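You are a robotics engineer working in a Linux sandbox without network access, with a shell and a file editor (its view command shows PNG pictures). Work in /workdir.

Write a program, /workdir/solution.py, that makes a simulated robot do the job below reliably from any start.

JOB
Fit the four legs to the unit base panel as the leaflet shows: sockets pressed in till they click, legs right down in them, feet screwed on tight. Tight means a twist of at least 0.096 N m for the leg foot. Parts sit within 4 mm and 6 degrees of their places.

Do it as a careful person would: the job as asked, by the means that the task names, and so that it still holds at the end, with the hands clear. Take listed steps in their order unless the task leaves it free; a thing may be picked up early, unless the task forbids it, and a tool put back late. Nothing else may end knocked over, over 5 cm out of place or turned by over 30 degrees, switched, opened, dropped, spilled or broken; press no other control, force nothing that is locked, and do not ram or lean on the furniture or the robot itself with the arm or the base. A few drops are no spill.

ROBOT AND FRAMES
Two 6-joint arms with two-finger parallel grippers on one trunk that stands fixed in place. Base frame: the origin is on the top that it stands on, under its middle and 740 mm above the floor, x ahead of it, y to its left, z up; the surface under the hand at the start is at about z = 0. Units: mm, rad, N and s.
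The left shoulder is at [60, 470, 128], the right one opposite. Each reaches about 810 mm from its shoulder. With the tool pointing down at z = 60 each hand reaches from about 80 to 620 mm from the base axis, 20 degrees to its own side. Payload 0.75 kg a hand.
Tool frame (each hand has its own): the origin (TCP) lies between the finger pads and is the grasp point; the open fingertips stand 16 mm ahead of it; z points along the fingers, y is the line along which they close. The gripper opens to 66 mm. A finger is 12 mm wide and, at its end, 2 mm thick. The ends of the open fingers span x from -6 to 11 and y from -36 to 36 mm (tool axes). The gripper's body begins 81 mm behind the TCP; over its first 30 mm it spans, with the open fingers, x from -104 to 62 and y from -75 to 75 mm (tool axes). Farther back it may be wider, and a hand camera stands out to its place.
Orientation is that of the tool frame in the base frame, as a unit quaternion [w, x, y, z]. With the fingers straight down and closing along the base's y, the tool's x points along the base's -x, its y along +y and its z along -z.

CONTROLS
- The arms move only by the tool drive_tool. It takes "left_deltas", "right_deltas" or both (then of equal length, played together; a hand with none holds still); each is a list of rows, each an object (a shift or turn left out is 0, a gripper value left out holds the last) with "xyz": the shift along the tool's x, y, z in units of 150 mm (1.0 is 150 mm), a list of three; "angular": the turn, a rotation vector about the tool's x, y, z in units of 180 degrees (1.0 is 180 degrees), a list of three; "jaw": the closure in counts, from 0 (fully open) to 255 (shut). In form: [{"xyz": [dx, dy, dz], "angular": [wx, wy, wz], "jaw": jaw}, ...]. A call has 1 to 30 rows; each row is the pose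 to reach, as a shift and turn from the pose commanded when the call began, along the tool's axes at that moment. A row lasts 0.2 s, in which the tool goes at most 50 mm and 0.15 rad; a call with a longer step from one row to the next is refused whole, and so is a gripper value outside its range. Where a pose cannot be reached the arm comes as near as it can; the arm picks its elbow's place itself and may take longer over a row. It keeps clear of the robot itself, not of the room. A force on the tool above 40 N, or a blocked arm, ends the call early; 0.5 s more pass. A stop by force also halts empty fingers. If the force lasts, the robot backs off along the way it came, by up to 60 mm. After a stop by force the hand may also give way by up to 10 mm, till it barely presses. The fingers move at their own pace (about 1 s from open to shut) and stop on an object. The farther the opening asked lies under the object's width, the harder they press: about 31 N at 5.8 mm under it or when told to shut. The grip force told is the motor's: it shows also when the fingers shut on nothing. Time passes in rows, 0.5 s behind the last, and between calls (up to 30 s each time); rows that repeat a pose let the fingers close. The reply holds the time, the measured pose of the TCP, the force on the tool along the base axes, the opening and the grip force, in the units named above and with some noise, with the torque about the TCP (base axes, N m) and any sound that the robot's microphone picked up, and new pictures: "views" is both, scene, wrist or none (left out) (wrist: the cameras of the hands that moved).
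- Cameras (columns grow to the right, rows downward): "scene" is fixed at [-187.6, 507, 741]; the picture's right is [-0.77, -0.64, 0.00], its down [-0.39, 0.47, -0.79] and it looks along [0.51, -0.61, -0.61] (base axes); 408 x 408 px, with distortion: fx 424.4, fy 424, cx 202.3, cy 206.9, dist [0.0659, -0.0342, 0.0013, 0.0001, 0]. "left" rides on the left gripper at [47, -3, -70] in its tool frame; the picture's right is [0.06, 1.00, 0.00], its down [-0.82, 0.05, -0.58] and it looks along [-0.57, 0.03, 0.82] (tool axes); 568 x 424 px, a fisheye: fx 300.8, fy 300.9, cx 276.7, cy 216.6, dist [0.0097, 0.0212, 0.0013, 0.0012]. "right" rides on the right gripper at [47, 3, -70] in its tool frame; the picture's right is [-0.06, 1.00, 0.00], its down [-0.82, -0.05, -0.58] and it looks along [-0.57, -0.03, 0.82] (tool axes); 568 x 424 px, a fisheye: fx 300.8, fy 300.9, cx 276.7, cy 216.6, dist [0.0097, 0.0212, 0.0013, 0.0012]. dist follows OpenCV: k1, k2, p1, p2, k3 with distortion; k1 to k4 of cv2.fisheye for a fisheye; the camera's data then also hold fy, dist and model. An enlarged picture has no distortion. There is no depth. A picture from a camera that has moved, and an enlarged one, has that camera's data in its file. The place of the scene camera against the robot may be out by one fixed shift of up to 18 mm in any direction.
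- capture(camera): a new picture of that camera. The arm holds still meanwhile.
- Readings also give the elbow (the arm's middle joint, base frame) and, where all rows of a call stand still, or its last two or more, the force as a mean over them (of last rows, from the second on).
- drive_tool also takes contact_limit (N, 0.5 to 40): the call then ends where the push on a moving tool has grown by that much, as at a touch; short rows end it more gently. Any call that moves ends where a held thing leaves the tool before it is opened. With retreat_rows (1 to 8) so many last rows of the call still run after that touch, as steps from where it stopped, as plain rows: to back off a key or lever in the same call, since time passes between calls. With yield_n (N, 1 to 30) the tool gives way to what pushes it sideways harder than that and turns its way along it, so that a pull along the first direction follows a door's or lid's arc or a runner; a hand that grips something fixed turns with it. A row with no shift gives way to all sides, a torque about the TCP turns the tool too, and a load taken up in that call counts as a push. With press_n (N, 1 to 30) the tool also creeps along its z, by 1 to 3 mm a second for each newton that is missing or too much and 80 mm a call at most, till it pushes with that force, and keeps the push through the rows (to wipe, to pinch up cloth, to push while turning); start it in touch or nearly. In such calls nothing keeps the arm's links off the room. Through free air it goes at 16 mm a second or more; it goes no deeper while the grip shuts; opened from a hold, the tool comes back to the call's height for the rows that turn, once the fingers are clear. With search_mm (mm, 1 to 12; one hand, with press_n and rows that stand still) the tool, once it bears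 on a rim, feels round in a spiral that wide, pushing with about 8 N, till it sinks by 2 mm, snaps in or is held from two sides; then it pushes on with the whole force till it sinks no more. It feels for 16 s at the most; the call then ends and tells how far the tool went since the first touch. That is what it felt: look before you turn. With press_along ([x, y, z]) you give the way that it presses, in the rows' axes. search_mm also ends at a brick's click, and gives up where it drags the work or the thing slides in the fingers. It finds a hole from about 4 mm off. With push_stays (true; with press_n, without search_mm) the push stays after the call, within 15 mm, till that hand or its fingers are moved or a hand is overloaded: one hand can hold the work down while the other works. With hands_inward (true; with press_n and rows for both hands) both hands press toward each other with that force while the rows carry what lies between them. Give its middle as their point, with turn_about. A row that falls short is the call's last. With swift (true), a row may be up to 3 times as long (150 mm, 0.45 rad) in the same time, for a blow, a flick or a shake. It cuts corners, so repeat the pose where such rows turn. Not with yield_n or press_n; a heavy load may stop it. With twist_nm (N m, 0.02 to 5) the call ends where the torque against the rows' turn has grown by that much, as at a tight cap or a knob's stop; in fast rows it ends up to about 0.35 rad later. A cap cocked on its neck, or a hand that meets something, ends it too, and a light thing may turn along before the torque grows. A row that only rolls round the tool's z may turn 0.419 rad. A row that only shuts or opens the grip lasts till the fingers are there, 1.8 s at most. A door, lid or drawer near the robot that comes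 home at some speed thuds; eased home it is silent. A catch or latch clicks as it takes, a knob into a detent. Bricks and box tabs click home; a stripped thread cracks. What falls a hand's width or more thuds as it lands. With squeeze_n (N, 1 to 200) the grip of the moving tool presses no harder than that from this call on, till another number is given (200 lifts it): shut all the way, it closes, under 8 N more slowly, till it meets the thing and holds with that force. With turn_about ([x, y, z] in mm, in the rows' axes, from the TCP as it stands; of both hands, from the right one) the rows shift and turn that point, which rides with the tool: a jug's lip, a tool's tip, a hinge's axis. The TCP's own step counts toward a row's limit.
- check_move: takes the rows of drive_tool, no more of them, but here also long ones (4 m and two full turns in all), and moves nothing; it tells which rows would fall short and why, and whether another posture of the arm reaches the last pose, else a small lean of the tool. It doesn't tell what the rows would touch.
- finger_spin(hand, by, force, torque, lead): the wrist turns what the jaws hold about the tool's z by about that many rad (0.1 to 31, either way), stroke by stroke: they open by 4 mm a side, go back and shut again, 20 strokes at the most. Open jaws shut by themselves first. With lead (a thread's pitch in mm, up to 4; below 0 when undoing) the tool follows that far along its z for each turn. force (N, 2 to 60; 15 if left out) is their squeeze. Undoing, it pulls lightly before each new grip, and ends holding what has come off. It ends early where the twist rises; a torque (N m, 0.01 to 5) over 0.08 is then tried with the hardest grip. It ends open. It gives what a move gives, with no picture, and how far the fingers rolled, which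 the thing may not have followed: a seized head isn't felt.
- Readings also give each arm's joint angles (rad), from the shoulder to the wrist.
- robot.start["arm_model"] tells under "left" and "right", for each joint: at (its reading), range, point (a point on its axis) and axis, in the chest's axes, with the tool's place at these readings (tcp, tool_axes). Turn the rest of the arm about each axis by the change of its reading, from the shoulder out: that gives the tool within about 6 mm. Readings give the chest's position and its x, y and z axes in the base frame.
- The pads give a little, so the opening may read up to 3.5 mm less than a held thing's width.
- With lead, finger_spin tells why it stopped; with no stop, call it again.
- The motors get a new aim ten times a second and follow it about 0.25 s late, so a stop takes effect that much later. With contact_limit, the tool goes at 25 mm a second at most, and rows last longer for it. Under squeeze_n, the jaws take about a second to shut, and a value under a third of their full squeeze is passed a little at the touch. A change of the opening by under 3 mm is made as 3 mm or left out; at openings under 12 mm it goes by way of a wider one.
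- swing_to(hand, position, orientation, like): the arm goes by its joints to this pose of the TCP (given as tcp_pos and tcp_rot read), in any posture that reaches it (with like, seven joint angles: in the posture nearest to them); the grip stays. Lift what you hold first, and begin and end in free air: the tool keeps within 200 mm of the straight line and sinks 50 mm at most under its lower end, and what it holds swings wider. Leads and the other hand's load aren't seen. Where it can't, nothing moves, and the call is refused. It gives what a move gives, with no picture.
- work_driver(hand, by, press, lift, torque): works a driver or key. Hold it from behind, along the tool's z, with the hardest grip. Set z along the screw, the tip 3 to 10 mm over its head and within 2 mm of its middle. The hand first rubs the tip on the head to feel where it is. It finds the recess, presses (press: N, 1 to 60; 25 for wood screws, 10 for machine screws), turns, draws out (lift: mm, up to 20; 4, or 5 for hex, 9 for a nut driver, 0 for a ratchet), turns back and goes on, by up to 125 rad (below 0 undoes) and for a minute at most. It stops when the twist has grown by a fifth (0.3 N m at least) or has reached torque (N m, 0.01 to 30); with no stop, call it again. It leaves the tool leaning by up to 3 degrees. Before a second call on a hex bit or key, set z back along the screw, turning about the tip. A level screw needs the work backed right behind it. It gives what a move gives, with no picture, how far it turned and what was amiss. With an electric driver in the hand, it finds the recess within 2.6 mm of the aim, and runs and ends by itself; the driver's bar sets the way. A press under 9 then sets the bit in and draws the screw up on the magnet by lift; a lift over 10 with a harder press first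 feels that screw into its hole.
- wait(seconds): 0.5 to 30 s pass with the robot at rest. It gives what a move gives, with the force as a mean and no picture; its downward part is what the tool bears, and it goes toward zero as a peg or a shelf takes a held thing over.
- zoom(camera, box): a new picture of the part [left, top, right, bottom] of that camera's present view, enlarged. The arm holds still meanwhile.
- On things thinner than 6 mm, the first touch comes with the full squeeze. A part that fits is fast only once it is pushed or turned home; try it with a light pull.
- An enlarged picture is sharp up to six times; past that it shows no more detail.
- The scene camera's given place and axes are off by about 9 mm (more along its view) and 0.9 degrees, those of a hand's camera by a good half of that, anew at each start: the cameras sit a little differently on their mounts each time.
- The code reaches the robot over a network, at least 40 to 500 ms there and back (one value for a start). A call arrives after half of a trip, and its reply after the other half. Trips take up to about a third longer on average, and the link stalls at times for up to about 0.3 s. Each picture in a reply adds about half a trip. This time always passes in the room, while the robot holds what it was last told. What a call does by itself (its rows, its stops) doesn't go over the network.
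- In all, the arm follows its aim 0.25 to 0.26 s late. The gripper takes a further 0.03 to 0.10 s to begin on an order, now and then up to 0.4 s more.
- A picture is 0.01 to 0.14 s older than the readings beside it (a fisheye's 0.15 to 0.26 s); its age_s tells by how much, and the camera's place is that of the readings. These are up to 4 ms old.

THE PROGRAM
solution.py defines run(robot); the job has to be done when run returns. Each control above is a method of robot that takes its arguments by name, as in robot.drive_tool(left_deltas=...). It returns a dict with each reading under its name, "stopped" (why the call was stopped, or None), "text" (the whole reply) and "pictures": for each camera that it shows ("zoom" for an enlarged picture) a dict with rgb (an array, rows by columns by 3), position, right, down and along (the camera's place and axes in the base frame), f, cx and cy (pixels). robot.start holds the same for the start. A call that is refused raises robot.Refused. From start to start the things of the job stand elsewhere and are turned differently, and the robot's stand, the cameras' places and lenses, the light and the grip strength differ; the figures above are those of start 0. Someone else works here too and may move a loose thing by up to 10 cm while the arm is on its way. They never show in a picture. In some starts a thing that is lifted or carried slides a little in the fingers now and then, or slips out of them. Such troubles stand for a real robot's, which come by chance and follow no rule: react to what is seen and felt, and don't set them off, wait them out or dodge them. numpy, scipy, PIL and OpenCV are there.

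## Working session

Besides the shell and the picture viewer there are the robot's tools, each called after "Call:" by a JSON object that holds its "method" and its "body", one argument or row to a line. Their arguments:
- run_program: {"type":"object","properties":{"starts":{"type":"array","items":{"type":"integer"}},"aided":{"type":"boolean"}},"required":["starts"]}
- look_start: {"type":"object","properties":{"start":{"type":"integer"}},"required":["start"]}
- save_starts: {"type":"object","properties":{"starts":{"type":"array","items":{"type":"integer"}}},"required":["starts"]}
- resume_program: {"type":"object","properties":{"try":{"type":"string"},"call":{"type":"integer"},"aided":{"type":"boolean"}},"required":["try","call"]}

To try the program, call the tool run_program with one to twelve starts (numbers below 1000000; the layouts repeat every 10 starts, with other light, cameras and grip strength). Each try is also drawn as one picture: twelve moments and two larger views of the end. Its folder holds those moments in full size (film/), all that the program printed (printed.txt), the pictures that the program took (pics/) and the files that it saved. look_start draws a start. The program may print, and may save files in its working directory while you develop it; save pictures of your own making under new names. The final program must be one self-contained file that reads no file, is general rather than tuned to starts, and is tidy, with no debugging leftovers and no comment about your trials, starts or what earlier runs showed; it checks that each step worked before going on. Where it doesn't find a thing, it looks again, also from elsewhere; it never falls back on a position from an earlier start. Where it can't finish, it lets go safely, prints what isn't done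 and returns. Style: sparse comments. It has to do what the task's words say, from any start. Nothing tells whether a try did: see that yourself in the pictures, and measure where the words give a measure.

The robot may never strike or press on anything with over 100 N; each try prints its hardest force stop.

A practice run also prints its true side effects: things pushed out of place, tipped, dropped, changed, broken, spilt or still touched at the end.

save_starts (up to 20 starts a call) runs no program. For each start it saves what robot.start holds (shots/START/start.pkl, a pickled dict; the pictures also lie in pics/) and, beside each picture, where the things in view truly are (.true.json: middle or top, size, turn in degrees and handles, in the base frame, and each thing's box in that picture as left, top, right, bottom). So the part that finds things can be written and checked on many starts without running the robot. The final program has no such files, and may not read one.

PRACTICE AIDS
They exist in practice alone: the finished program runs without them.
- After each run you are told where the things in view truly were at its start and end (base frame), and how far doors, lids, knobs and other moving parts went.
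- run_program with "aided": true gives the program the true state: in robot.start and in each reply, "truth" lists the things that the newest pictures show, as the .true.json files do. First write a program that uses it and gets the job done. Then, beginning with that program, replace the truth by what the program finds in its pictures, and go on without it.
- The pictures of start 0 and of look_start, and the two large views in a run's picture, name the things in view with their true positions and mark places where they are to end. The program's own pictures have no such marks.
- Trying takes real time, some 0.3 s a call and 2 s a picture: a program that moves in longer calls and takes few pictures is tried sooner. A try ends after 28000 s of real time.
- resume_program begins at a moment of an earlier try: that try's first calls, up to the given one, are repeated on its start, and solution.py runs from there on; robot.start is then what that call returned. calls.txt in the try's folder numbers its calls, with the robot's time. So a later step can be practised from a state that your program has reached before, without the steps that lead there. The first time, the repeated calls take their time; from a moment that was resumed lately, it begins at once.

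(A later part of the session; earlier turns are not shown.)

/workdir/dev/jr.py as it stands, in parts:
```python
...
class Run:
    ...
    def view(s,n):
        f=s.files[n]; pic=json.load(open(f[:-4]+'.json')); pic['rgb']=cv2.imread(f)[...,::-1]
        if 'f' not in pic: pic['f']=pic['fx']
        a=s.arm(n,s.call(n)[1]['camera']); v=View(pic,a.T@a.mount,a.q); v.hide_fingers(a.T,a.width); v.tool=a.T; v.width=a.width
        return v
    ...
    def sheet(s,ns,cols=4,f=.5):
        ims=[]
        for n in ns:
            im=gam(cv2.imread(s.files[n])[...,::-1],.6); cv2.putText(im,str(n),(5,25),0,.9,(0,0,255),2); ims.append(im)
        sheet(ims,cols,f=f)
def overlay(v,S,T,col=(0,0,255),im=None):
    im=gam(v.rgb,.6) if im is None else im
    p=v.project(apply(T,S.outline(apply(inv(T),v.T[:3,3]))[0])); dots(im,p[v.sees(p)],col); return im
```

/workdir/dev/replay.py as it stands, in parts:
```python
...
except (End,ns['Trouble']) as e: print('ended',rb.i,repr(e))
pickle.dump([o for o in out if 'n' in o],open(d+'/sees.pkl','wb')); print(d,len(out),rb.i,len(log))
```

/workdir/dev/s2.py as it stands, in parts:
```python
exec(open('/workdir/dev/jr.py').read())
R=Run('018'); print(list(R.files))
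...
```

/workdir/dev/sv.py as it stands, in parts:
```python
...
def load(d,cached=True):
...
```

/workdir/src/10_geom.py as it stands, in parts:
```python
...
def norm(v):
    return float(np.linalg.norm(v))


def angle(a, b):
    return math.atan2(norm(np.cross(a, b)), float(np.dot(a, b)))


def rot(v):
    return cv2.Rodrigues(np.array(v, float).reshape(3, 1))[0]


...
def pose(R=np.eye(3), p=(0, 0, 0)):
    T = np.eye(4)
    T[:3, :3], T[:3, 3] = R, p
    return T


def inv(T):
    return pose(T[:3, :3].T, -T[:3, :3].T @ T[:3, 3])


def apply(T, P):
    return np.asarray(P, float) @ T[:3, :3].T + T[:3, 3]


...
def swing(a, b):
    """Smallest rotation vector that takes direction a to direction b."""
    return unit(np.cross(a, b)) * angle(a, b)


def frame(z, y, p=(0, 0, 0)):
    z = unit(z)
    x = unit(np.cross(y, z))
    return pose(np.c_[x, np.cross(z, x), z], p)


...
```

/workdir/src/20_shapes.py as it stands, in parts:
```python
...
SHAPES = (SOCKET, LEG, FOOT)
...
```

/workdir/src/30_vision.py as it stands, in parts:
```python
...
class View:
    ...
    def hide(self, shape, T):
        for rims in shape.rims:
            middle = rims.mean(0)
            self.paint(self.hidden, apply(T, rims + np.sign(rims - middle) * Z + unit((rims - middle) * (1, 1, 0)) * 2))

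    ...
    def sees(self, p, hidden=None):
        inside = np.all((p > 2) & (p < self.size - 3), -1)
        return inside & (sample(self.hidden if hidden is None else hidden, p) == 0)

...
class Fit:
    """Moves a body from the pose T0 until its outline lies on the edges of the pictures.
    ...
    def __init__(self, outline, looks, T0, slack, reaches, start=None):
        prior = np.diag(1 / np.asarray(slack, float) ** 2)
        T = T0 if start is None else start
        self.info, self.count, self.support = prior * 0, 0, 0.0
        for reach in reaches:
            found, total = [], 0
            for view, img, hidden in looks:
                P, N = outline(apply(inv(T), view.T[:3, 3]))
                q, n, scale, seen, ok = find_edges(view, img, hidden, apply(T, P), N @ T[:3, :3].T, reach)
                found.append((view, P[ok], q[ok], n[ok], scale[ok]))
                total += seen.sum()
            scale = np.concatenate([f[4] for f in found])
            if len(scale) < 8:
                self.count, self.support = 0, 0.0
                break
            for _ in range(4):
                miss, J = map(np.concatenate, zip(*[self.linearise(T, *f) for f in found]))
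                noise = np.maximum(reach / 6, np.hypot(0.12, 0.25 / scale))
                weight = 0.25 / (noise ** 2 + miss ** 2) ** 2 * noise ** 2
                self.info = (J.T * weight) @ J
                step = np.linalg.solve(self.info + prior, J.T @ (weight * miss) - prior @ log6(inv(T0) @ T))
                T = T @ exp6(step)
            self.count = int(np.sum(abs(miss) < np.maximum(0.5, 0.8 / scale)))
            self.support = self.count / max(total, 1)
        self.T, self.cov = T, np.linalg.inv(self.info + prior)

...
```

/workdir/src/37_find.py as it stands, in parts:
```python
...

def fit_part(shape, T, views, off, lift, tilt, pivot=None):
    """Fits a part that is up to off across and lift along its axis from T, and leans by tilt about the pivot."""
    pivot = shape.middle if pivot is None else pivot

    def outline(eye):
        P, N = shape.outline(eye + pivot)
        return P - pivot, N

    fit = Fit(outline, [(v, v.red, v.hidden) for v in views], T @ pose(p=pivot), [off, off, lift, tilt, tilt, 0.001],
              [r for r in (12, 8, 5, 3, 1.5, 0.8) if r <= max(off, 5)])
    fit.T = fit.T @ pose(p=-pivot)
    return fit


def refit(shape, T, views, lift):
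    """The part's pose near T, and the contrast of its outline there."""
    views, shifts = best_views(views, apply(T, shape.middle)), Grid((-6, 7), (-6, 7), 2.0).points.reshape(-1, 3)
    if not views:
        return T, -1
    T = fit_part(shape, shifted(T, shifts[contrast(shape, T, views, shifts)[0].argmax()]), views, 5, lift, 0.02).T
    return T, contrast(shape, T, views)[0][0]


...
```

```bash
cd /workdir; python3 - <<'E'
p='src/37_find.py'; s=open(p).read()
a=s.index("def fit_part"); b=s.index("def refit")
s=s[:a]+'''def fit_part(shape, T, views, off, lift, tilt, pivot=None, pinched=False):
    """Fits a part that is up to off across and lift along its axis from T, and leans by tilt about the pivot.

    A pinched part can neither shift along its y nor lean that way.
    """
    pivot = shape.middle if pivot is None else pivot

    def outline(eye):
        P, N = shape.outline(eye + pivot)
        return P - pivot, N

    slack = [off, 1.0 if pinched else off, lift, 0.01 if pinched else tilt, tilt, 0.001]
    fit = Fit(outline, [(v, v.red, v.hidden) for v in views], T @ pose(p=pivot), slack,
              [r for r in (12, 8, 5, 3, 1.5, 0.8) if r <= max(off, 5)])
    fit.T = fit.T @ pose(p=-pivot)
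    return fit


def fit_held(shape, tool, hold, view):
    """Fits a part in the fingers; it counts as having slid or leaned only where that fits clearly better."""
    pivot = inv(hold)[:3, 3] * Z
    hold = frame(hold[:3, 2] * (1, 0, 1), Y, apply(hold, pivot) * (1, 0, 1)) @ pose(p=-pivot)
    fits = []
    for x, z in itertools.product((0, -8, 8), repeat=2):
        for lean, tilt in ((0, 0.004), (0, 0.15), (-0.25, 0.15), (0.25, 0.15)):
            fit = fit_part(shape, tool @ pose(rot(Y * lean), (x, 0, z)) @ hold, [view], 5, 5, tilt, pivot, True)
            slid, leans = norm(apply(fit.T, pivot) - apply(tool @ hold, pivot)), angle(fit.T[:3, 2], (tool @ hold)[:3, 2])
            fits.append((fit.merit - 0.7 * slid - 40 * leans - 4 * (tilt > 0.1), fit))
    return max(fits, key=lambda f: f[0])[1]


'''+s[b:]
open(p,'w').write(s)
p='src/30_vision.py'; s=open(p).read()
s=s.replace("self.info, self.count, self.support = prior * 0, 0, 0.0","self.info, self.count, total = prior * 0, 0, 0")
s=s.replace("self.count, self.support = 0, 0.0\n","self.count = 0\n")
s=s.replace("""            self.support = self.count / max(total, 1)
        self.T, self.cov""","""        self.support, self.merit = self.count / max(total, 1), 2 * self.count - total
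        self.T, self.cov""")
open(p,'w').write(s)
E
cat > dev/h1.py <<'E'
exec(open('/workdir/dev/jr.py').read())
SH={s.name:s for s in SHAPES}; ims=[]; stats=[]
for r in sys.argv[1:]:
    R=Run(r)
    for o in pickle.load(open(R.d+'/sees.pkl','rb')):
        if o['kind']!='held': continue
        v=R.view(o['n']); S=SH[o['shape']]
        for n,T,h in o['others']: v.hide(SH[n],T)
        t0=time.time(); f=fit_held(S,v.tool,o['hold'],v); piv=inv(o['hold'])[:3,3]
        def dl(A,B): return np.r_[v.tool[:3,:3].T@(apply(A,piv)-apply(B,piv)),np.degrees(v.tool[:3,:3].T@swing(B[:3,2],A[:3,2]))[:2]]
        d,e=dl(f.T,o['T']),dl(f.T,o['fit']); stats.append(np.r_[f.count,f.support,abs(e),time.time()-t0])
        if abs(e).max()>3 or abs(d).max()>4 or f.support<.8 or f.count<45:
            print(r[-1],o['n'],S.name,'new',f.count,round(f.support,2),'old',o['count'],round(o['support'],2),'vs prior',d.round(0),'vs old',e.round(0))
            im=overlay(v,S,f.T); cv2.putText(im,r[-1]+':%d'%o['n'],(5,35),0,1.2,(0,0,255),2); ims.append(im)
print(np.percentile(stats,[5,50,95],0)); sheet(ims[:20],5,f=.45)
E
python3 dev/h1.py 024_start1 024_start2 024_start3 024_start6 024_start7
```

```text
1 116 socket new 83 0.88 old 86 0.89 vs prior [ 0.  0. -1. -0.  0.] vs old [ 3. -0. -2. -0. -4.]
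1 119 socket new 94 0.99 old 91 0.97 vs prior [ 4.  0. -1. -0. -4.] vs old [ 0.  1. -0. -0. -0.]
1 219 socket new 81 1.0 old 87 1.0 vs prior [-0. -0. -1. -0. -0.] vs old [-3. -0.  1. -0.  7.]
1 222 socket new 90 1.0 old 87 1.0 vs prior [ 3.  3.  0. -0.  0.] vs old [ 3.  3.  0. -0.  0.]
1 286 socket new 65 1.0 old 78 0.91 vs prior [-2. -1. -1.  0. -0.] vs old [-6. -2.  1. -0.  9.]
1 385 leg new 61 1.0 old 96 0.6 vs prior [-0. -0.  1. -0. -0.] vs old [  2.   0.  -1.  -1. -12.]
1 389 leg new 125 0.9 old 128 0.92 vs prior [  4.  -0.   0.  -0. -14.] vs old [-0. -1.  0. -0.  0.]
1 900 foot new 76 0.96 old 89 0.84 vs prior [ 0.  0. -1. -0.  0.] vs old [ 1.  1.  1.  3. -4.]
1 1056 foot new 44 0.72 old 47 0.73 vs prior [ 0. -1.  1. -0. -0.] vs old [  1.  -1.   1.  -3. -20.]
1 1059 foot new 48 0.94 old 59 0.92 vs prior [-1. -2. -1. -4. -2.] vs old [-1. -2. -1. -4. -2.]
2 191 socket new 85 0.89 old 94 0.64 vs prior [ 1.  1.  0.  0. -0.] vs old [12.  1.  3.  0.  2.]
2 206 socket new 92 0.77 old 100 0.75 vs prior [ 4. -5.  1.  0. 10.] vs old [-1. -6.  2.  0.  0.]
2 277 socket new 81 1.0 old 87 1.0 vs prior [ 2. -1.  0.  0. -0.] vs old [-4. -0.  2. -0. 12.]
2 309 leg new 154 0.92 old 161 0.88 vs prior [-2. -1.  1.  0. -0.] vs old [ 4.  1. -2.  0. -4.]
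3 193 socket new 65 0.84 old 91 0.64 vs prior [ 0.  1. -1.  0.  0.] vs old [ 0.  0.  1.  1. -7.]
3 197 socket new 66 0.96 old 91 0.75 vs prior [ 1.  2.  2.  1. -7.] vs old [ 5.  5. -5. -0. -3.]
3 212 socket new 72 0.83 old 80 0.78 vs prior [ 2. -5. -3. -0. -3.] vs old [-2. -5.  2.  0. -0.]
3 216 socket new 73 0.95 old 88 0.57 vs prior [ 1.  0. -2.  0.  0.] vs old [11.  2.  9.  1.  2.]
3 277 socket new 62 1.0 old 73 0.86 vs prior [-1. -1. -1. -0. -0.] vs old [-7. -1.  3. -1. 14.]
3 280 socket new 79 0.95 old 81 0.96 vs prior [ 3.  4.  1. -1.  0.] vs old [ 2.  4.  1. -1.  0.]
3 1033 foot new 47 0.76 old 51 0.7 vs prior [ 0.  0.  1. -0. -0.] vs old [-2. -0.  2. -0. 10.]
3 1036 foot new 63 0.98 old 59 0.8 vs prior [-2. -0.  1. -0. 11.] vs old [-2.  0.  3. -0. 11.]
6 154 socket new 80 1.0 old 86 1.0 vs prior [ 2. -1. -1. -0. -0.] vs old [0. 0. 1. 0. 5.]
6 222 socket new 82 1.0 old 89 1.0 vs prior [-0.  0. -1. -0. -0.] vs old [-4.  1.  1. -1. 10.]
6 225 socket new 81 1.0 old 89 1.0 vs prior [ 7.  4.  1. -1.  0.] vs old [ 7.  3.  1. -1.  0.]
6 293 socket new 80 1.0 old 84 1.0 vs prior [ 1. -1.  0.  0.  0.] vs old [-3.  0.  1.  0.  9.]
6 719 foot new 79 0.75 old 76 0.73 vs prior [-0.  0.  0.  0.  0.] vs old [-0.  0. -0.  0. -0.]
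7 119 socket new 88 1.0 old 89 1.0 vs prior [ 2. -0.  6. -0. -0.] vs old [ 0. -0. -0. -0. -0.]
7 250 socket new 78 0.99 old 78 1.0 vs prior [-1. -0.  2. -0. -6.] vs old [-1. -0. -1. -0. -0.]
[[ 62.65   0.84   0.01   0.01   0.     0.     0.     0.3 ]
 [ 94.     0.99   0.23   0.31   0.11   0.07   0.08   0.34]
 [150.05   1.     3.91   2.53   2.44   0.74   9.47   0.44]]
```

```bash
cd /workdir; sed -i "s/piv=inv(o\['hold'\])\[:3,3\]/piv=inv(o['hold'])[:3,3]*Z/" dev/h1.py; for s in 1 2 3 6 7; do echo "== $s"; grep -e carry -e 'truth over' runs/024_start$s/log.txt | grep -e 'carry socket' -e 'over socket' | sed 's/; panel \[/ pan [/; s/ y-[0-9]* t0;//; s/  */ /g; s/[0-9]*s //; s/truth //; s/---- carry socket//' | tr '\n' '|' | cut -c1-900; echo; done
```

```text
== 1
102  3 left [484. 218.9 22.3] 30.00 False|128 over socket [479, -10, 43] y-141 t0 pan [400, -150, 9] |140  1 left [338.4 135.9 27.6] 15.00 False|166 over socket [319, -8, 43] y-100 t0 pan [399, -149, 9] |174  2 left [482.7 138. 22.4] 45.00 [ 338.7 -150.4 30. ]|199 over socket [339, -149, 50] y-50 t1 pan [399, -148, 9] |204  2 right [ 338.7 -150.4 40. ] 0.00 False|231 over socket [480, -287, 42] y-70 t7 pan [399, -148, 9] |241  0 left [275.4 211.2 21.6] 30.00 [396.9 -79.8 30.5]|267 over socket [397, -76, 48] y21 t1 pan [399, -148, 9] |271  0 right [396.9 -79.8 40.5] 0.00 False|298 over socket [321, -288, 42] y5 t9 pan [399, -148, 9] |

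== 2
102  3 left [425. 226.7 26.4] 30.00 False|128 over socket [479, -9, 43] y-110 t0 pan [400, -150, 9] |137  1 left [425.7 143. 25.3] 15.00 False|163 over socket [319, -8, 45] y-109 t0 pan [399, -148, 9] |173  2 right [342.6 142.5 26.3] 45.00 False|200 over socket [481, -282, 40] y120 t0 pan [399, -148, 9] |220 over socket [479, -287, 42] y123 t1 pan [399, -148, 9] |230  0 left [196.1 243.8 20.6] 30.00 [403.7 -74.5 30.6]|256 over socket [399, -79, 49] y99 t0 pan [399, -148, 9] |259  0 right [403.7 -74.5 40.6] 0.00 False|286 over socket [321, -287, 42] y85 t12 pan [399, -148, 9] |

== 3
102  3 left [526.9 111.9 22.2] 30.00 False|128 over socket [480, -9, 44] y159 t0 pan [400, -150, 9] |140  1 left [420.8 139.8 28.1] 15.00 False|166 over socket [318, -9, 45] y-110 t0 pan [399, -149, 9] |178  2 right [336.9 139. 27.9] 45.00 False|206 over socket [477, -282, 41] y121 t3 pan [398, -148, 9] |225 over socket [479, -288, 30] y119 t2 pan [398, -148, 9] |232  0 left [336.5 223.1 27.6] 30.00 [398.3 -75.8 29.9]|258 over socket [398, -77, 47] y-109 t0 pan [398, -148, 9] |262  0 right [398.3 -75.8 39.9] 0.00 False|289 over socket [321, -288, 39] y-123 t14 pan [398, -148, 9] |

== 6
102  3 left [470.1 123.5 22.3] 30.00 False|128 over socket [480, 40, 42] y-156 t0 pan [400, -100, 9] |140  1 left [162.4 144.2 22. ] 0.00 False|166 over socket [320, 41, 41] y49 t7 pan [400, -99, 9] |178  2 left [274.8 175.8 22.4] 30.00 [ 347.6 -104.2 30.7]|203 over socket [339, -100, 48] y-125 t0 pan [400, -99, 9] |207  2 right [ 347.6 -104.2 40.7] 0.00 False|234 over socket [479, -240, 42] y160 t10 pan [400, -99, 9] |245  0 left [455.8 332.5 21.3] 30.00 [ 347.6 -102.5 30.7]|271 over socket [338, -98, 47] y-142 t0 pan [400, -100, 9] |275  0 right [ 347.6 -102.5 40.7] 0.00 False|302 over socket [321, -239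, 42] y-157 t10 pan [400, -100, 9] |

== 7
102  3 left [369.4 139.6 27.8] 15.00 False|128 over socket [428, -10, 43] y-100 t2 pan [350, -150, 9] |159  1 left [370.6 224.4 27.9] 0.00 False|185 over socket [268, -6, 46] y-121 t0 pan [349, -147, 9] |198  2 right [285.1 141.1 28.1] 30.00 False|225 over socket [431, -285, 42] y-136 t1 pan [349, -144, 9] |236  0 right [160.7 202.8 20.7] 45.00 False|263 over socket [269, -285, 47] y-73 t8 pan [348, -145, 9] |
```

View /workdir/v/z.png

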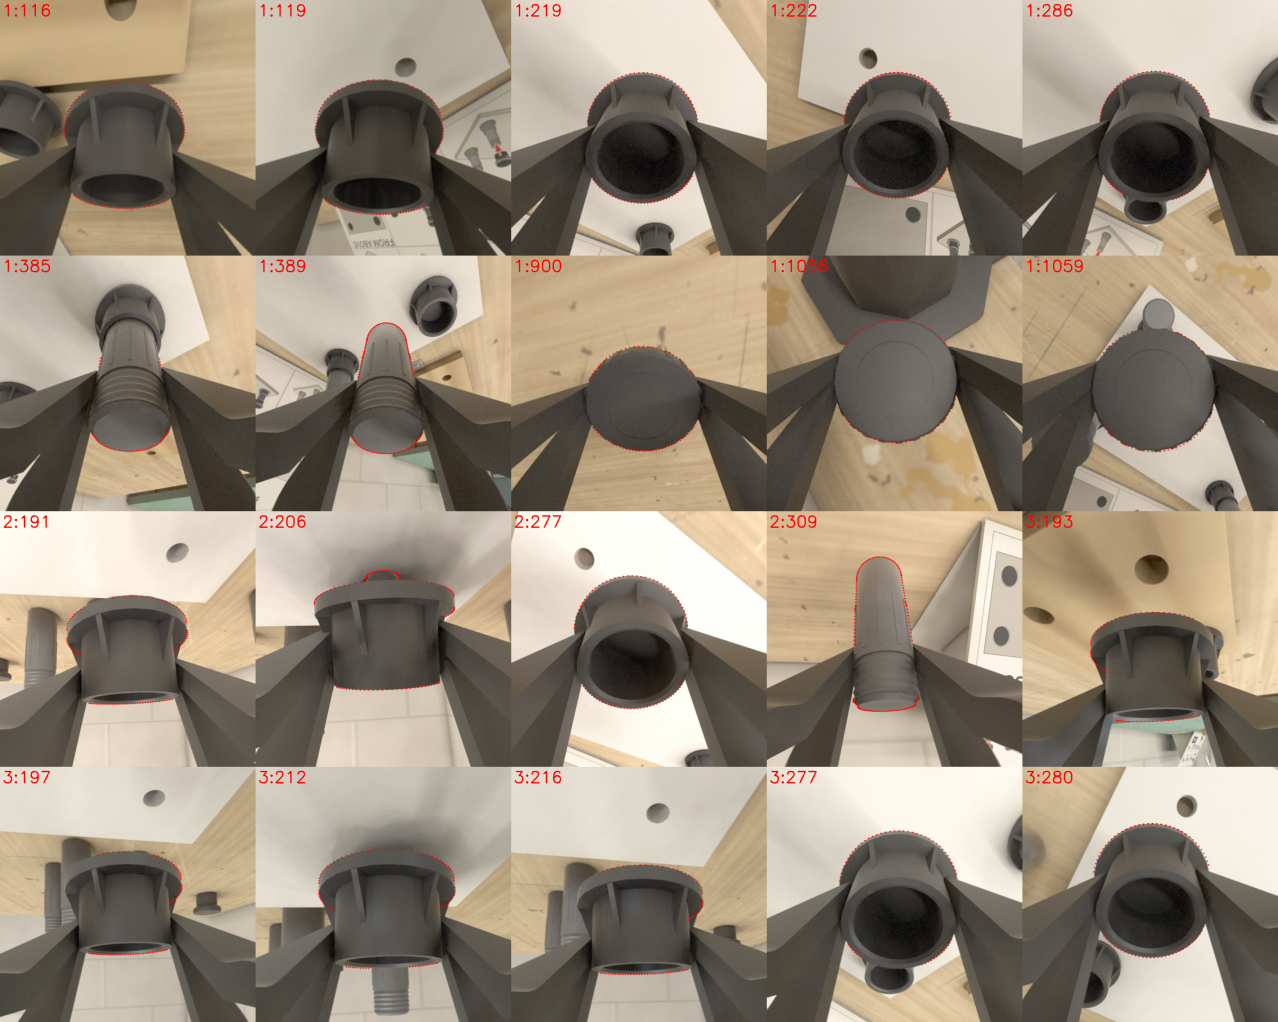

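```bash
cd /workdir; ls; wc -l src/*; cat src/10_geom.py src/20_shapes.py
```

```text
__pycache__
dev
pics
runs
shots
solution.py
src
start0
v
   99 src/10_geom.py
  119 src/20_shapes.py
  198 src/30_vision.py
   80 src/35_room.py
  153 src/37_find.py
  310 src/40_arm.py
  102 src/50_plan.py
  437 src/60_job.py
   15 src/70_run.py
 1513 total
"""Fits four sockets, legs and feet to the unit base panel. Units: mm, rad, N."""
import contextlib
import itertools
import math

import cv2
import numpy as np
from scipy.optimize import least_squares
from scipy.spatial.transform import Rotation

X, Y, Z = np.eye(3)
DEG = math.pi / 180


class Trouble(Exception):
    pass


# ---------------------------------------------------------------- geometry

def unit(v):
    v = np.asarray(v, float)
    return v / (np.linalg.norm(v, axis=-1, keepdims=True) + 1e-12)


def norm(v):
    return float(np.linalg.norm(v))


def angle(a, b):
    return math.atan2(norm(np.cross(a, b)), float(np.dot(a, b)))


def rot(v):
    return cv2.Rodrigues(np.array(v, float).reshape(3, 1))[0]


def rotvec(R):
    return Rotation.from_matrix(R).as_rotvec()


def pose(R=np.eye(3), p=(0, 0, 0)):
    T = np.eye(4)
    T[:3, :3], T[:3, 3] = R, p
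    return T


def inv(T):
    return pose(T[:3, :3].T, -T[:3, :3].T @ T[:3, 3])


def apply(T, P):
    return np.asarray(P, float) @ T[:3, :3].T + T[:3, 3]


def shifted(T, d):
    return pose(T[:3, :3], T[:3, 3] + d)


def turned(T, w, about):
    R = rot(w)
    return pose(R @ T[:3, :3], about + R @ (T[:3, 3] - about))


def exp6(x):
    return pose(rot(x[3:6]), x[:3])


def log6(T):
    return np.r_[T[:3, 3], rotvec(T[:3, :3])]


def gap6(goal, T):
    return np.r_[goal[:3, 3] - T[:3, 3], rotvec(goal[:3, :3] @ T[:3, :3].T)]


def swing(a, b):
    """Smallest rotation vector that takes direction a to direction b."""
    return unit(np.cross(a, b)) * angle(a, b)


def frame(z, y, p=(0, 0, 0)):
    z = unit(z)
    x = unit(np.cross(y, z))
    return pose(np.c_[x, np.cross(z, x), z], p)


def level(yaw):
    return np.array([math.cos(yaw), math.sin(yaw), 0.0])


def ring(n):
    a = np.arange(n) * 2 * math.pi / n
    return np.c_[np.cos(a), np.sin(a), np.zeros(n)]


def line(a, b, n):
    return np.linspace(np.asarray(a, float), np.asarray(b, float), n)


# ---------------------------------------------------------------- shapes

class Shape:
    """A part as a stack of cylinders (radius, from z, to z); z is up once fitted.

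    grips: z at which it is held from its upper and from its lower end.
    seat: its height on the thing that takes it. entry: how far it slides in to get there.
    """

    def __init__(self, name, stack, grips, seat, entry):
        self.name, self.stack = name, np.array(stack, float)
        self.grips, self.seat, self.entry = grips, seat, entry
        self.low, self.high = self.stack[:, 1].min(), self.stack[:, 2].max()
        self.middle = Z * (self.low + self.high) / 2
        self.rims = np.array([np.vstack([ring(20) * r + Z * a, ring(20) * r + Z * b]) for r, a, b in stack])
        self.balls = np.array([(*(u * (r - 7) + Z * z), 7) for r, a, b in stack if b - a > 4
                               for z in np.linspace(a + min(7, b - a), b - min(7, b - a), 1 + int((b - a) / 25)) for u in ring(6)])

    def grasp(self, turn, tilt):
        """The tool's pose in the part's frame."""
        return pose(rot(Z * turn) @ rot(Y * (math.pi - tilt)), Z * self.grips[int(abs(tilt) > 1.7)])

    def resting(self, spot, yaw, lean):
        R = rot(Z * yaw) @ rot(Y * lean)
        return pose(R, spot - R @ self.middle * (1, 1, 0) - Z * (self.rims @ R[2]).min())

    def hit(self, eye, P):
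        d = P - eye
        dz = np.where(abs(d[:, 2]) < 1e-6, 1e-6, d[:, 2])
        nearest = -(d[:, :2] @ eye[:2]) / (np.sum(d[:, :2] ** 2, 1) + 1e-9)
        hit = np.zeros(len(P), bool)
        for r, a, b in self.stack:
            ta, tb = (a - eye[2]) / dz, (b - eye[2]) / dz
            t = np.clip(nearest, np.minimum(ta, tb), np.maximum(ta, tb))
            hit |= (t > 0) & (np.linalg.norm(eye[:2] + t[:, None] * d[:, :2], axis=1) < r)
        return hit

    def distance(self, P):
        rho = np.hypot(P[..., 0], P[..., 1])
        return np.min([np.hypot(np.maximum(rho - r, 0), np.maximum(np.maximum(a - P[..., 2], P[..., 2] - b), 0))
                       + np.minimum(np.maximum(rho - r, np.maximum(a - P[..., 2], P[..., 2] - b)), 0)
                       for r, a, b in self.stack], 0)

    def outline(self, eye):
        """Silhouette points seen from eye, with their outward directions."""
        u = ring(90)
        P, D = [], []
        away, heading = math.hypot(eye[0], eye[1]), math.atan2(eye[1], eye[0])
        for r, a, b in self.stack:
            P += [u * r + Z * a, u * r + Z * b]
            D += [np.cross(Z, u)] * 2
            n = int((b - a) / 2.5)
            if away > r and n > 1:
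                for side in (-1, 1):
                    p = r * level(heading + side * math.acos(r / away))
                    P.append(line(p + Z * (a + 1), p + Z * (b - 1), n))
                    D.append(np.tile(Z, (n, 1)))
        P, D = np.vstack(P), np.vstack(D)
        N = unit(np.cross(D, P - eye))
        front, back = self.hit(eye, P + 0.12 * N), self.hit(eye, P - 0.12 * N)
        keep = front != back
        return P[keep], (N * np.where(back, 1, -1)[:, None])[keep]


SOCKET = Shape('socket', [(7, -12, 0), (27.9, 0, 4.8), (21.45, 4.8, 32)], (26, 3), 0, 12)
LEG = Shape('leg', [(15.2, 0, 2.5), (16.75, 2.5, 33), (17.05, 33, 72), (16.3, 72, 93.2), (14, 93.2, 96)], (76, 20), 5, 27)
FOOT = Shape('foot', [(21, 0, 31), (27.8, 31, 40), (26.5, 40, 41)], (36, 8), 90, 6)
SHAPES = (SOCKET, LEG, FOOT)
LYING = {SOCKET: 103, LEG: 90, FOOT: 77.5}
THREAD_LENGTH, PITCH, LEG_PLAY = 11.5, 4.0, 5 * DEG

# The panel's frame lies in the middle of its upper face.
PANEL_HALF, PANEL_THICK, HOLE_RADIUS = np.array([132.0, 190.0, 0.0]), 18.0, 7.15
HOLES = np.array([(a * 80.0, b * 140.0, 0.0) for a in (-1, 1) for b in (-1, 1)])


def panel_outline(eye):
    P, D, N = [], [], []
    for out in (X, -X, Y, -Y):
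        mid, along = out * PANEL_HALF, np.cross(Z, out)
        # The long sides are white like the face, so a side in view ends at its lower edge.
        if out[0] and (eye - mid) @ out > 0:
            mid = mid - Z * PANEL_THICK
        half = abs(along @ PANEL_HALF) - 3
        P.append(line(mid - along * half, mid + along * half, int(half / 2)))
        D.append(np.tile(along, (len(P[-1]), 1)))
        N.append(np.tile(out, (len(P[-1]), 1)))
    for hole in HOLES:
        P.append(hole + ring(24) * HOLE_RADIUS)
        D.append(np.cross(Z, ring(24)))
        N.append(-ring(24))
    P, D, N = np.vstack(P), np.vstack(D), np.vstack(N)
    across = unit(np.cross(D, P - eye))
    return P, across * np.sign(np.sum(across * N, 1))[:, None]


# Corners of a finger in the tool frame, y counted from its pad.
TIP_NEAR, TIP_FAR, TIP_BACK = np.array([(8.5, 0.1, 16), (-1.6, 0, 15.8), (8.5, 1.1, 16)])
EDGE_NEAR, EDGE_FAR = np.array([(4.0, 8.6, -20), (-7.0, 1.9, -20)])
FINGER = np.array([TIP_NEAR, TIP_FAR, TIP_BACK, TIP_FAR + 1.5 * Y, TIP_FAR + 4.2 * EDGE_FAR,
                   TIP_BACK + 3 * EDGE_NEAR, TIP_NEAR + 3 * EDGE_NEAR * (1, 0.1, 1), (-25, 36, -68)])
KNUCKLE = np.array([(x, y, z) for x, z in ((18, -30), (27, -42), (31, -55), (31, -66), (-25, -66)) for y in (2, 45)])


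def both_fingers(P, opening):
    return [(P + Y * opening / 2) * (1, side, 1) for side in (-1, 1)]


def finger_outline(eye, opening):
    P, N = [], []
    for a, b in ((TIP_NEAR, TIP_FAR), (TIP_BACK, TIP_BACK + EDGE_NEAR), (TIP_FAR, TIP_FAR + 1.5 * EDGE_FAR)):
        for points in both_fingers(line(a, b, 24)[2:-2], opening):
            n = unit(np.cross(points[-1] - points[0], points - eye))
            inside = np.array([0, np.sign(points[0, 1]) * (opening / 2 + 3), 6])
            P.append(points)
            N.append(n * np.sign(np.sum(n * (points - inside), 1))[:, None])
    return np.vstack(P), np.vstack(N)
```

```bash
cd /workdir; cat src/30_vision.py src/35_room.py
```

```text
# ---------------------------------------------------------------- pictures

def sample(img, p):
    flat = np.asarray(p, np.float32).reshape(-1, 2)
    rows = np.pad(flat, ((0, -len(flat) % 512), (0, 0))).reshape(-1, 512, 2)
    out = cv2.remap(img, rows, None, cv2.INTER_LINEAR, borderMode=cv2.BORDER_REPLICATE)
    return out.reshape(-1)[:len(flat)].reshape(np.shape(p)[:-1])


def picture_pose(pic):
    axes = np.array([pic['right'], pic['down'], pic['along']], float).T
    return pose(Rotation.from_matrix(axes).as_matrix(), pic['position'])


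class View:
    def __init__(self, pic, T, q=None):
        self.T, self.q = T, q
        self.focal, self.centre = np.array([pic['f'], pic.get('fy', pic['f'])]), np.array([pic['cx'], pic['cy']])
        self.model, self.dist = pic.get('model'), pic.get('dist')
        self.rgb = cv2.GaussianBlur(pic['rgb'].astype(np.float32), (0, 0), 0.8)
        self.size = np.array(self.rgb.shape[1::-1])
        self.red = np.ascontiguousarray(self.rgb[..., 0])
        self.hidden = np.zeros(self.red.shape, np.uint8)
        wood = self.wood()
        paleness = (self.rgb[..., 2] - self.red * wood[2] / wood[0]) / wood[0]
        self.white = np.float32(np.clip((paleness - 0.13) / 0.06, -1, 1) * (self.red > 0.4 * wood[0]))
        self.dark = np.float32(np.clip((0.6 + np.clip(paleness, 0, 0.22) - self.red / wood[0]) / 0.16, 0, 1))

    def pix(self, P):
        x, y, z = P[..., 0], P[..., 1], P[..., 2]
        k = self.dist
        if self.model == 'fisheye':
            r = np.hypot(x, y) + 1e-9
            t = np.minimum(np.arctan2(r, z), 1.5)
            s = t * t
            g = t * (1 + s * (k[0] + s * (k[1] + s * (k[2] + s * k[3])))) / r
        else:
            g = 1 / np.maximum(z, 1.0)
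            if self.model == 'radial':
                s = np.minimum((x * x + y * y) * g * g, 1.5)
                g = g * (1 + s * (k[0] + s * k[1]))
        return np.stack([x * g, y * g], -1) * self.focal + self.centre

    def project(self, P):
        return self.pix((P - self.T[:3, 3]) @ self.T[:3, :3])

    def paint(self, mask, P, value=1):
        """Fills the silhouette of the convex body with corners P."""
        if self.model == 'fisheye' and len(P) <= 12:
            for trio in itertools.combinations(P, 3):
                edge = np.vstack([line(a, b, 8) for a, b in zip(trio, trio[1:] + trio[:1])])
                cv2.fillPoly(mask, [np.round(self.project(edge)).astype(np.int32)], value)
        else:
            hull = cv2.convexHull(np.round(np.clip(self.project(P), -8000, 8000) * 4).astype(np.int32))
            cv2.fillConvexPoly(mask, hull, value, shift=2)

    def hide(self, shape, T):
        for rims in shape.rims:
            middle = rims.mean(0)
            self.paint(self.hidden, apply(T, rims + np.sign(rims - middle) * Z + unit((rims - middle) * (1, 1, 0)) * 2))

    def hide_fingers(self, tool, opening):
        for P in both_fingers(FINGER, opening) + both_fingers(KNUCKLE, opening):
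            self.paint(self.hidden, apply(tool, P))
        grow = 2 * int(self.focal[0] / 100) + 1
        self.hidden = cv2.dilate(self.hidden, np.ones((grow, grow), np.uint8))

    def sees(self, p, hidden=None):
        inside = np.all((p > 2) & (p < self.size - 3), -1)
        return inside & (sample(self.hidden if hidden is None else hidden, p) == 0)

    def wood(self):
        """The table's colour: that of the warm, bright pixels."""
        c = self.rgb[::4, ::4].reshape(-1, 3)
        c = c[c[:, 0] > 0.55 * np.percentile(c[:, 0], 90)]
        warmth = np.log((c[:, 0] + 4) / (c[:, 2] + 4))
        return np.median(c[warmth > np.percentile(warmth, 95) - 0.25], 0)


def find_edges(view, img, hidden, P, N, reach):
    """For outline points P (base frame), the nearest place where img rises along N."""
    p = view.project(P)
    n = view.project(P + 0.1 * N) - p
    scale = np.linalg.norm(n, axis=1) * 10
    n = unit(n)
    span = np.maximum(reach * scale, 1.5)
    s = np.arange(-math.ceil(min(span.max(), 60)) - 2, math.ceil(min(span.max(), 60)) + 2.1, 0.5)
    profile = sample(img, p[:, None] + s[:, None] * n[:, None])
    rise, s = profile[:, 4:] - profile[:, :-4], s[2:-2]
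    peak = np.zeros(rise.shape, bool)
    peak[:, 1:-1] = (rise[:, 1:-1] >= rise[:, :-2]) & (rise[:, 1:-1] > rise[:, 2:])
    merit = np.where(peak & (abs(s) <= span[:, None]), rise * (1 - 0.5 * (s / span[:, None]) ** 2), 0)
    i, k = np.arange(len(p)), np.clip(merit.argmax(1), 1, len(s) - 2)
    a, b, c = rise[i, k - 1], rise[i, k], rise[i, k + 1]
    q = p + n * (s[k] + 0.25 * (a - c) / np.minimum(a - 2 * b + c, -1e-3))[:, None]
    seen = view.sees(p, hidden) & view.sees(q, hidden)
    return q, n, scale, seen, seen & (merit[i, k] > 3) & (b > 5)


class Fit:
    """Moves a body from the pose T0 until its outline lies on the edges of the pictures.

    looks: (view, image that is brighter outside the body, mask of what is hidden).
    slack: how far the pose may be off, along and about the axes of T0.
    """

    def __init__(self, outline, looks, T0, slack, reaches, start=None):
        prior = np.diag(1 / np.asarray(slack, float) ** 2)
        T = T0 if start is None else start
        self.info, self.count, total = prior * 0, 0, 0
        for reach in reaches:
            found, total = [], 0
            for view, img, hidden in looks:
                P, N = outline(apply(inv(T), view.T[:3, 3]))
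                q, n, scale, seen, ok = find_edges(view, img, hidden, apply(T, P), N @ T[:3, :3].T, reach)
                found.append((view, P[ok], q[ok], n[ok], scale[ok]))
                total += seen.sum()
            scale = np.concatenate([f[4] for f in found])
            if len(scale) < 8:
                self.count = 0
                break
            for _ in range(4):
                miss, J = map(np.concatenate, zip(*[self.linearise(T, *f) for f in found]))
                noise = np.maximum(reach / 6, np.hypot(0.12, 0.25 / scale))
                weight = 0.25 / (noise ** 2 + miss ** 2) ** 2 * noise ** 2
                self.info = (J.T * weight) @ J
                step = np.linalg.solve(self.info + prior, J.T @ (weight * miss) - prior @ log6(inv(T0) @ T))
                T = T @ exp6(step)
            self.count = int(np.sum(abs(miss) < np.maximum(0.5, 0.8 / scale)))
        self.support, self.merit = self.count / max(total, 1), 2 * self.count - total
        self.T, self.cov = T, np.linalg.inv(self.info + prior)

    @staticmethod
    def linearise(T, view, P, q, n, scale):
        W = apply(T, P)
        p = view.project(W)
        G = np.stack([np.sum((view.project(W + 0.1 * T[:3, i]) - p) * n, 1) for i in range(3)], 1) * 10 / scale[:, None]
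        return np.sum((q - p) * n, 1) / scale, np.c_[G, np.cross(P, G)]


class Grid:
    """The table seen from above."""

    def __init__(self, x, y, step):
        self.step = step
        self.points = np.stack(np.meshgrid(np.arange(*x, step), np.arange(*y, step), [0.0], indexing='ij'), -1)[:, :, 0]

    def gather(self, view, img, z):
        p = view.project(self.points + Z * z)
        return sample(img, p), view.sees(p)

    def white(self, views, z):
        """+1 where the views show white at height z, -1 where they show wood."""
        total, count = 0, 0
        for view in views:
            value, seen = self.gather(view, view.white, z)
            total, count = total + value * seen, count + seen
        return np.float32(total / np.maximum(count, 1))

    def match(self, img, pattern, size, yaws, allowed=True):
        """Best place and turn for pattern(x, y), and its score from -1 to 1."""
        a = np.arange(-(size // self.step), size // self.step + 1) * self.step
        x, y = np.meshgrid(a, a, indexing='ij')
        best = (-1, None)
        for yaw in yaws:
            c, s = math.cos(yaw), math.sin(yaw)
            kernel = np.float32(pattern(c * x + s * y, c * y - s * x))
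            score = cv2.filter2D(img, -1, kernel / abs(kernel).sum(), borderType=cv2.BORDER_CONSTANT) * allowed
            i = np.unravel_index(score.argmax(), score.shape)
            if score[i] > best[0]:
                best = (float(score[i]), pose(rot(Z * yaw), self.points[i]))
        return best


def panel_pattern(x, y):
    outside = np.maximum(abs(x) - PANEL_HALF[0], abs(y) - PANEL_HALF[1])
    return np.where(outside < 0, np.where(outside > -24, 1.0, 0.15), -1.5 * (outside < 20))


def search_panel(views):
    grid = Grid((0, 720), (-520, 340), 4.0)
    score, T = grid.match(grid.white(views, PANEL_THICK), panel_pattern, 260, np.arange(-90, 90, 3) * DEG)
    return shifted(T, Z * PANEL_THICK) if score > 0.3 else None


def fit_panel(views, T, off, lift=None):
    lift = 0.7 * off if lift is None else lift
    return Fit(panel_outline, [(v, v.red * 0.6 - v.rgb[..., 2], v.hidden) for v in views], T,
               (off, off, lift, lift / 240, lift / 240, off / 330), [r for r in (16, 10, 6, 4, 2, 1) if r <= off])


def refind_panel(views, T, off):
    (x, y), yaw = T[:2, 3], log6(T)[5]
    grid = Grid((x - off - 220, x + off + 220), (y - off - 220, y + off + 220), 4.0)
    score, found = grid.match(grid.white(views, PANEL_THICK), panel_pattern, 260, yaw + np.arange(-12, 13, 3) * DEG,
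                              np.linalg.norm(grid.points - T[:3, 3], axis=-1) < off)
    return fit_panel(views, shifted(found, Z * PANEL_THICK), 20) if score > 0.2 else None

# ---------------------------------------------------------------- the room

LEAFLET_HALF, LEAFLET_DEPTH, LEAFLET_HEIGHT = 210.0, 195.0, 265.0
# The hand as balls (x, y, z, radius) in the tool frame; for the fingers y is counted from the pad.
FINGER_BALLS = np.array([(x, y, z, r) for x in (-1, 7) for y, z, r in ((1, 14, 2), (2, 7, 3), (3, 0, 4), (4, -10, 5), (6, -22, 7))]
                        + [(4, 13, -37, 15), (4, 23, -56, 24)])
BODY_BALLS = np.array([(x, y, z, 20) for x in np.linspace(-84, 42, 5) for y in np.linspace(-55, 55, 4) for z in (-101, -128)]
                      + [(47, 0, -80, 22), (0, 0, -160, 55), (0, 0, -205, 55)])


def hand_balls(opening):
    fingers = FINGER_BALLS + (0, opening / 2, 0, 0)
    return np.vstack([fingers, fingers * (1, -1, 1, 1), BODY_BALLS])


def box_distance(P, low, high):
    out = np.maximum(low - P, P - high)
    return np.linalg.norm(np.maximum(out, 0), axis=-1) + np.minimum(out.max(-1), 0)


class Part:
    def __init__(self, shape, T):
        self.shape, self.T = shape, T
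        self.hole, self.done = None, False

    @property
    def middle(self):
        return apply(self.T, self.shape.middle)


class Room:
    def __init__(self, shoulders):
        self.shoulders = shoulders
        self.panel, self.leaflet, self.parts, self.vacated = None, None, [], []
        self.unknown = True

    def at(self, hole, shape):
        return next((p for p in self.parts if p.hole == hole and p.shape is shape), None)

    def seat(self, hole, shape):
        """Where a part rests once it is put on what the hole already holds."""
        below = self.panel @ pose(p=HOLES[hole]) if shape is SOCKET else self.at(hole, SHAPES[SHAPES.index(shape) - 1]).T
        return below @ pose(p=Z * shape.seat)

    def move_panel(self, T):
        for part in self.parts:
            if box_distance(apply(inv(self.panel), part.middle), -PANEL_HALF, PANEL_HALF + Z * 200) < 0:
                part.T = T @ inv(self.panel) @ part.T
        self.panel = T

    def fixed(self, P):
        """Distance to the table, the panel, the leaflet and the robot's feet."""
        d = [P[..., 2] - 150 * self.unknown, np.hypot(P[..., 0] - 20, P[..., 1]) - 60]
        for shoulder in self.shoulders:
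            d.append(np.maximum(np.linalg.norm((P - shoulder)[..., :2], axis=-1) - 115, P[..., 2] - 130))
        if self.panel is not None:
            d.append(box_distance(apply(inv(self.panel), P), -PANEL_HALF - Z * 100, PANEL_HALF))
        if self.leaflet is not None:
            Q = apply(inv(self.leaflet), P)
            box = box_distance(Q, np.array([0, -LEAFLET_HALF, -99]), np.array([LEAFLET_DEPTH, LEAFLET_HALF, LEAFLET_HEIGHT]))
            d.append(np.maximum(box, Q @ unit([-1, 0, 0.72])))
        return np.min(d, 0)

    def distance(self, P, skip=()):
        d = [self.fixed(P)]
        low, high = P.reshape(-1, 3).min(0) - 130, P.reshape(-1, 3).max(0) + 130
        for part in self.parts:
            if part not in skip and np.all((part.middle > low) & (part.middle < high)):
                d.append(part.shape.distance(apply(inv(part.T), P)))
        return np.min(d, 0)

    def gap_to_parts(self, spot, skip):
        return min([p.shape.distance(apply(inv(p.T), spot + Z * 20)) for p in self.parts if p not in skip], default=math.inf)

    def clearance(self, poses, balls, skip=()):
        """For each tool pose, the least gap between the balls and anything else."""
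        poses = np.array(poses)
        P = balls[:, :3] @ poses[:, :3, :3].transpose(0, 2, 1) + poses[:, None, :3, 3]
        return (self.distance(P, skip) - balls[:, 3]).min(1)
```

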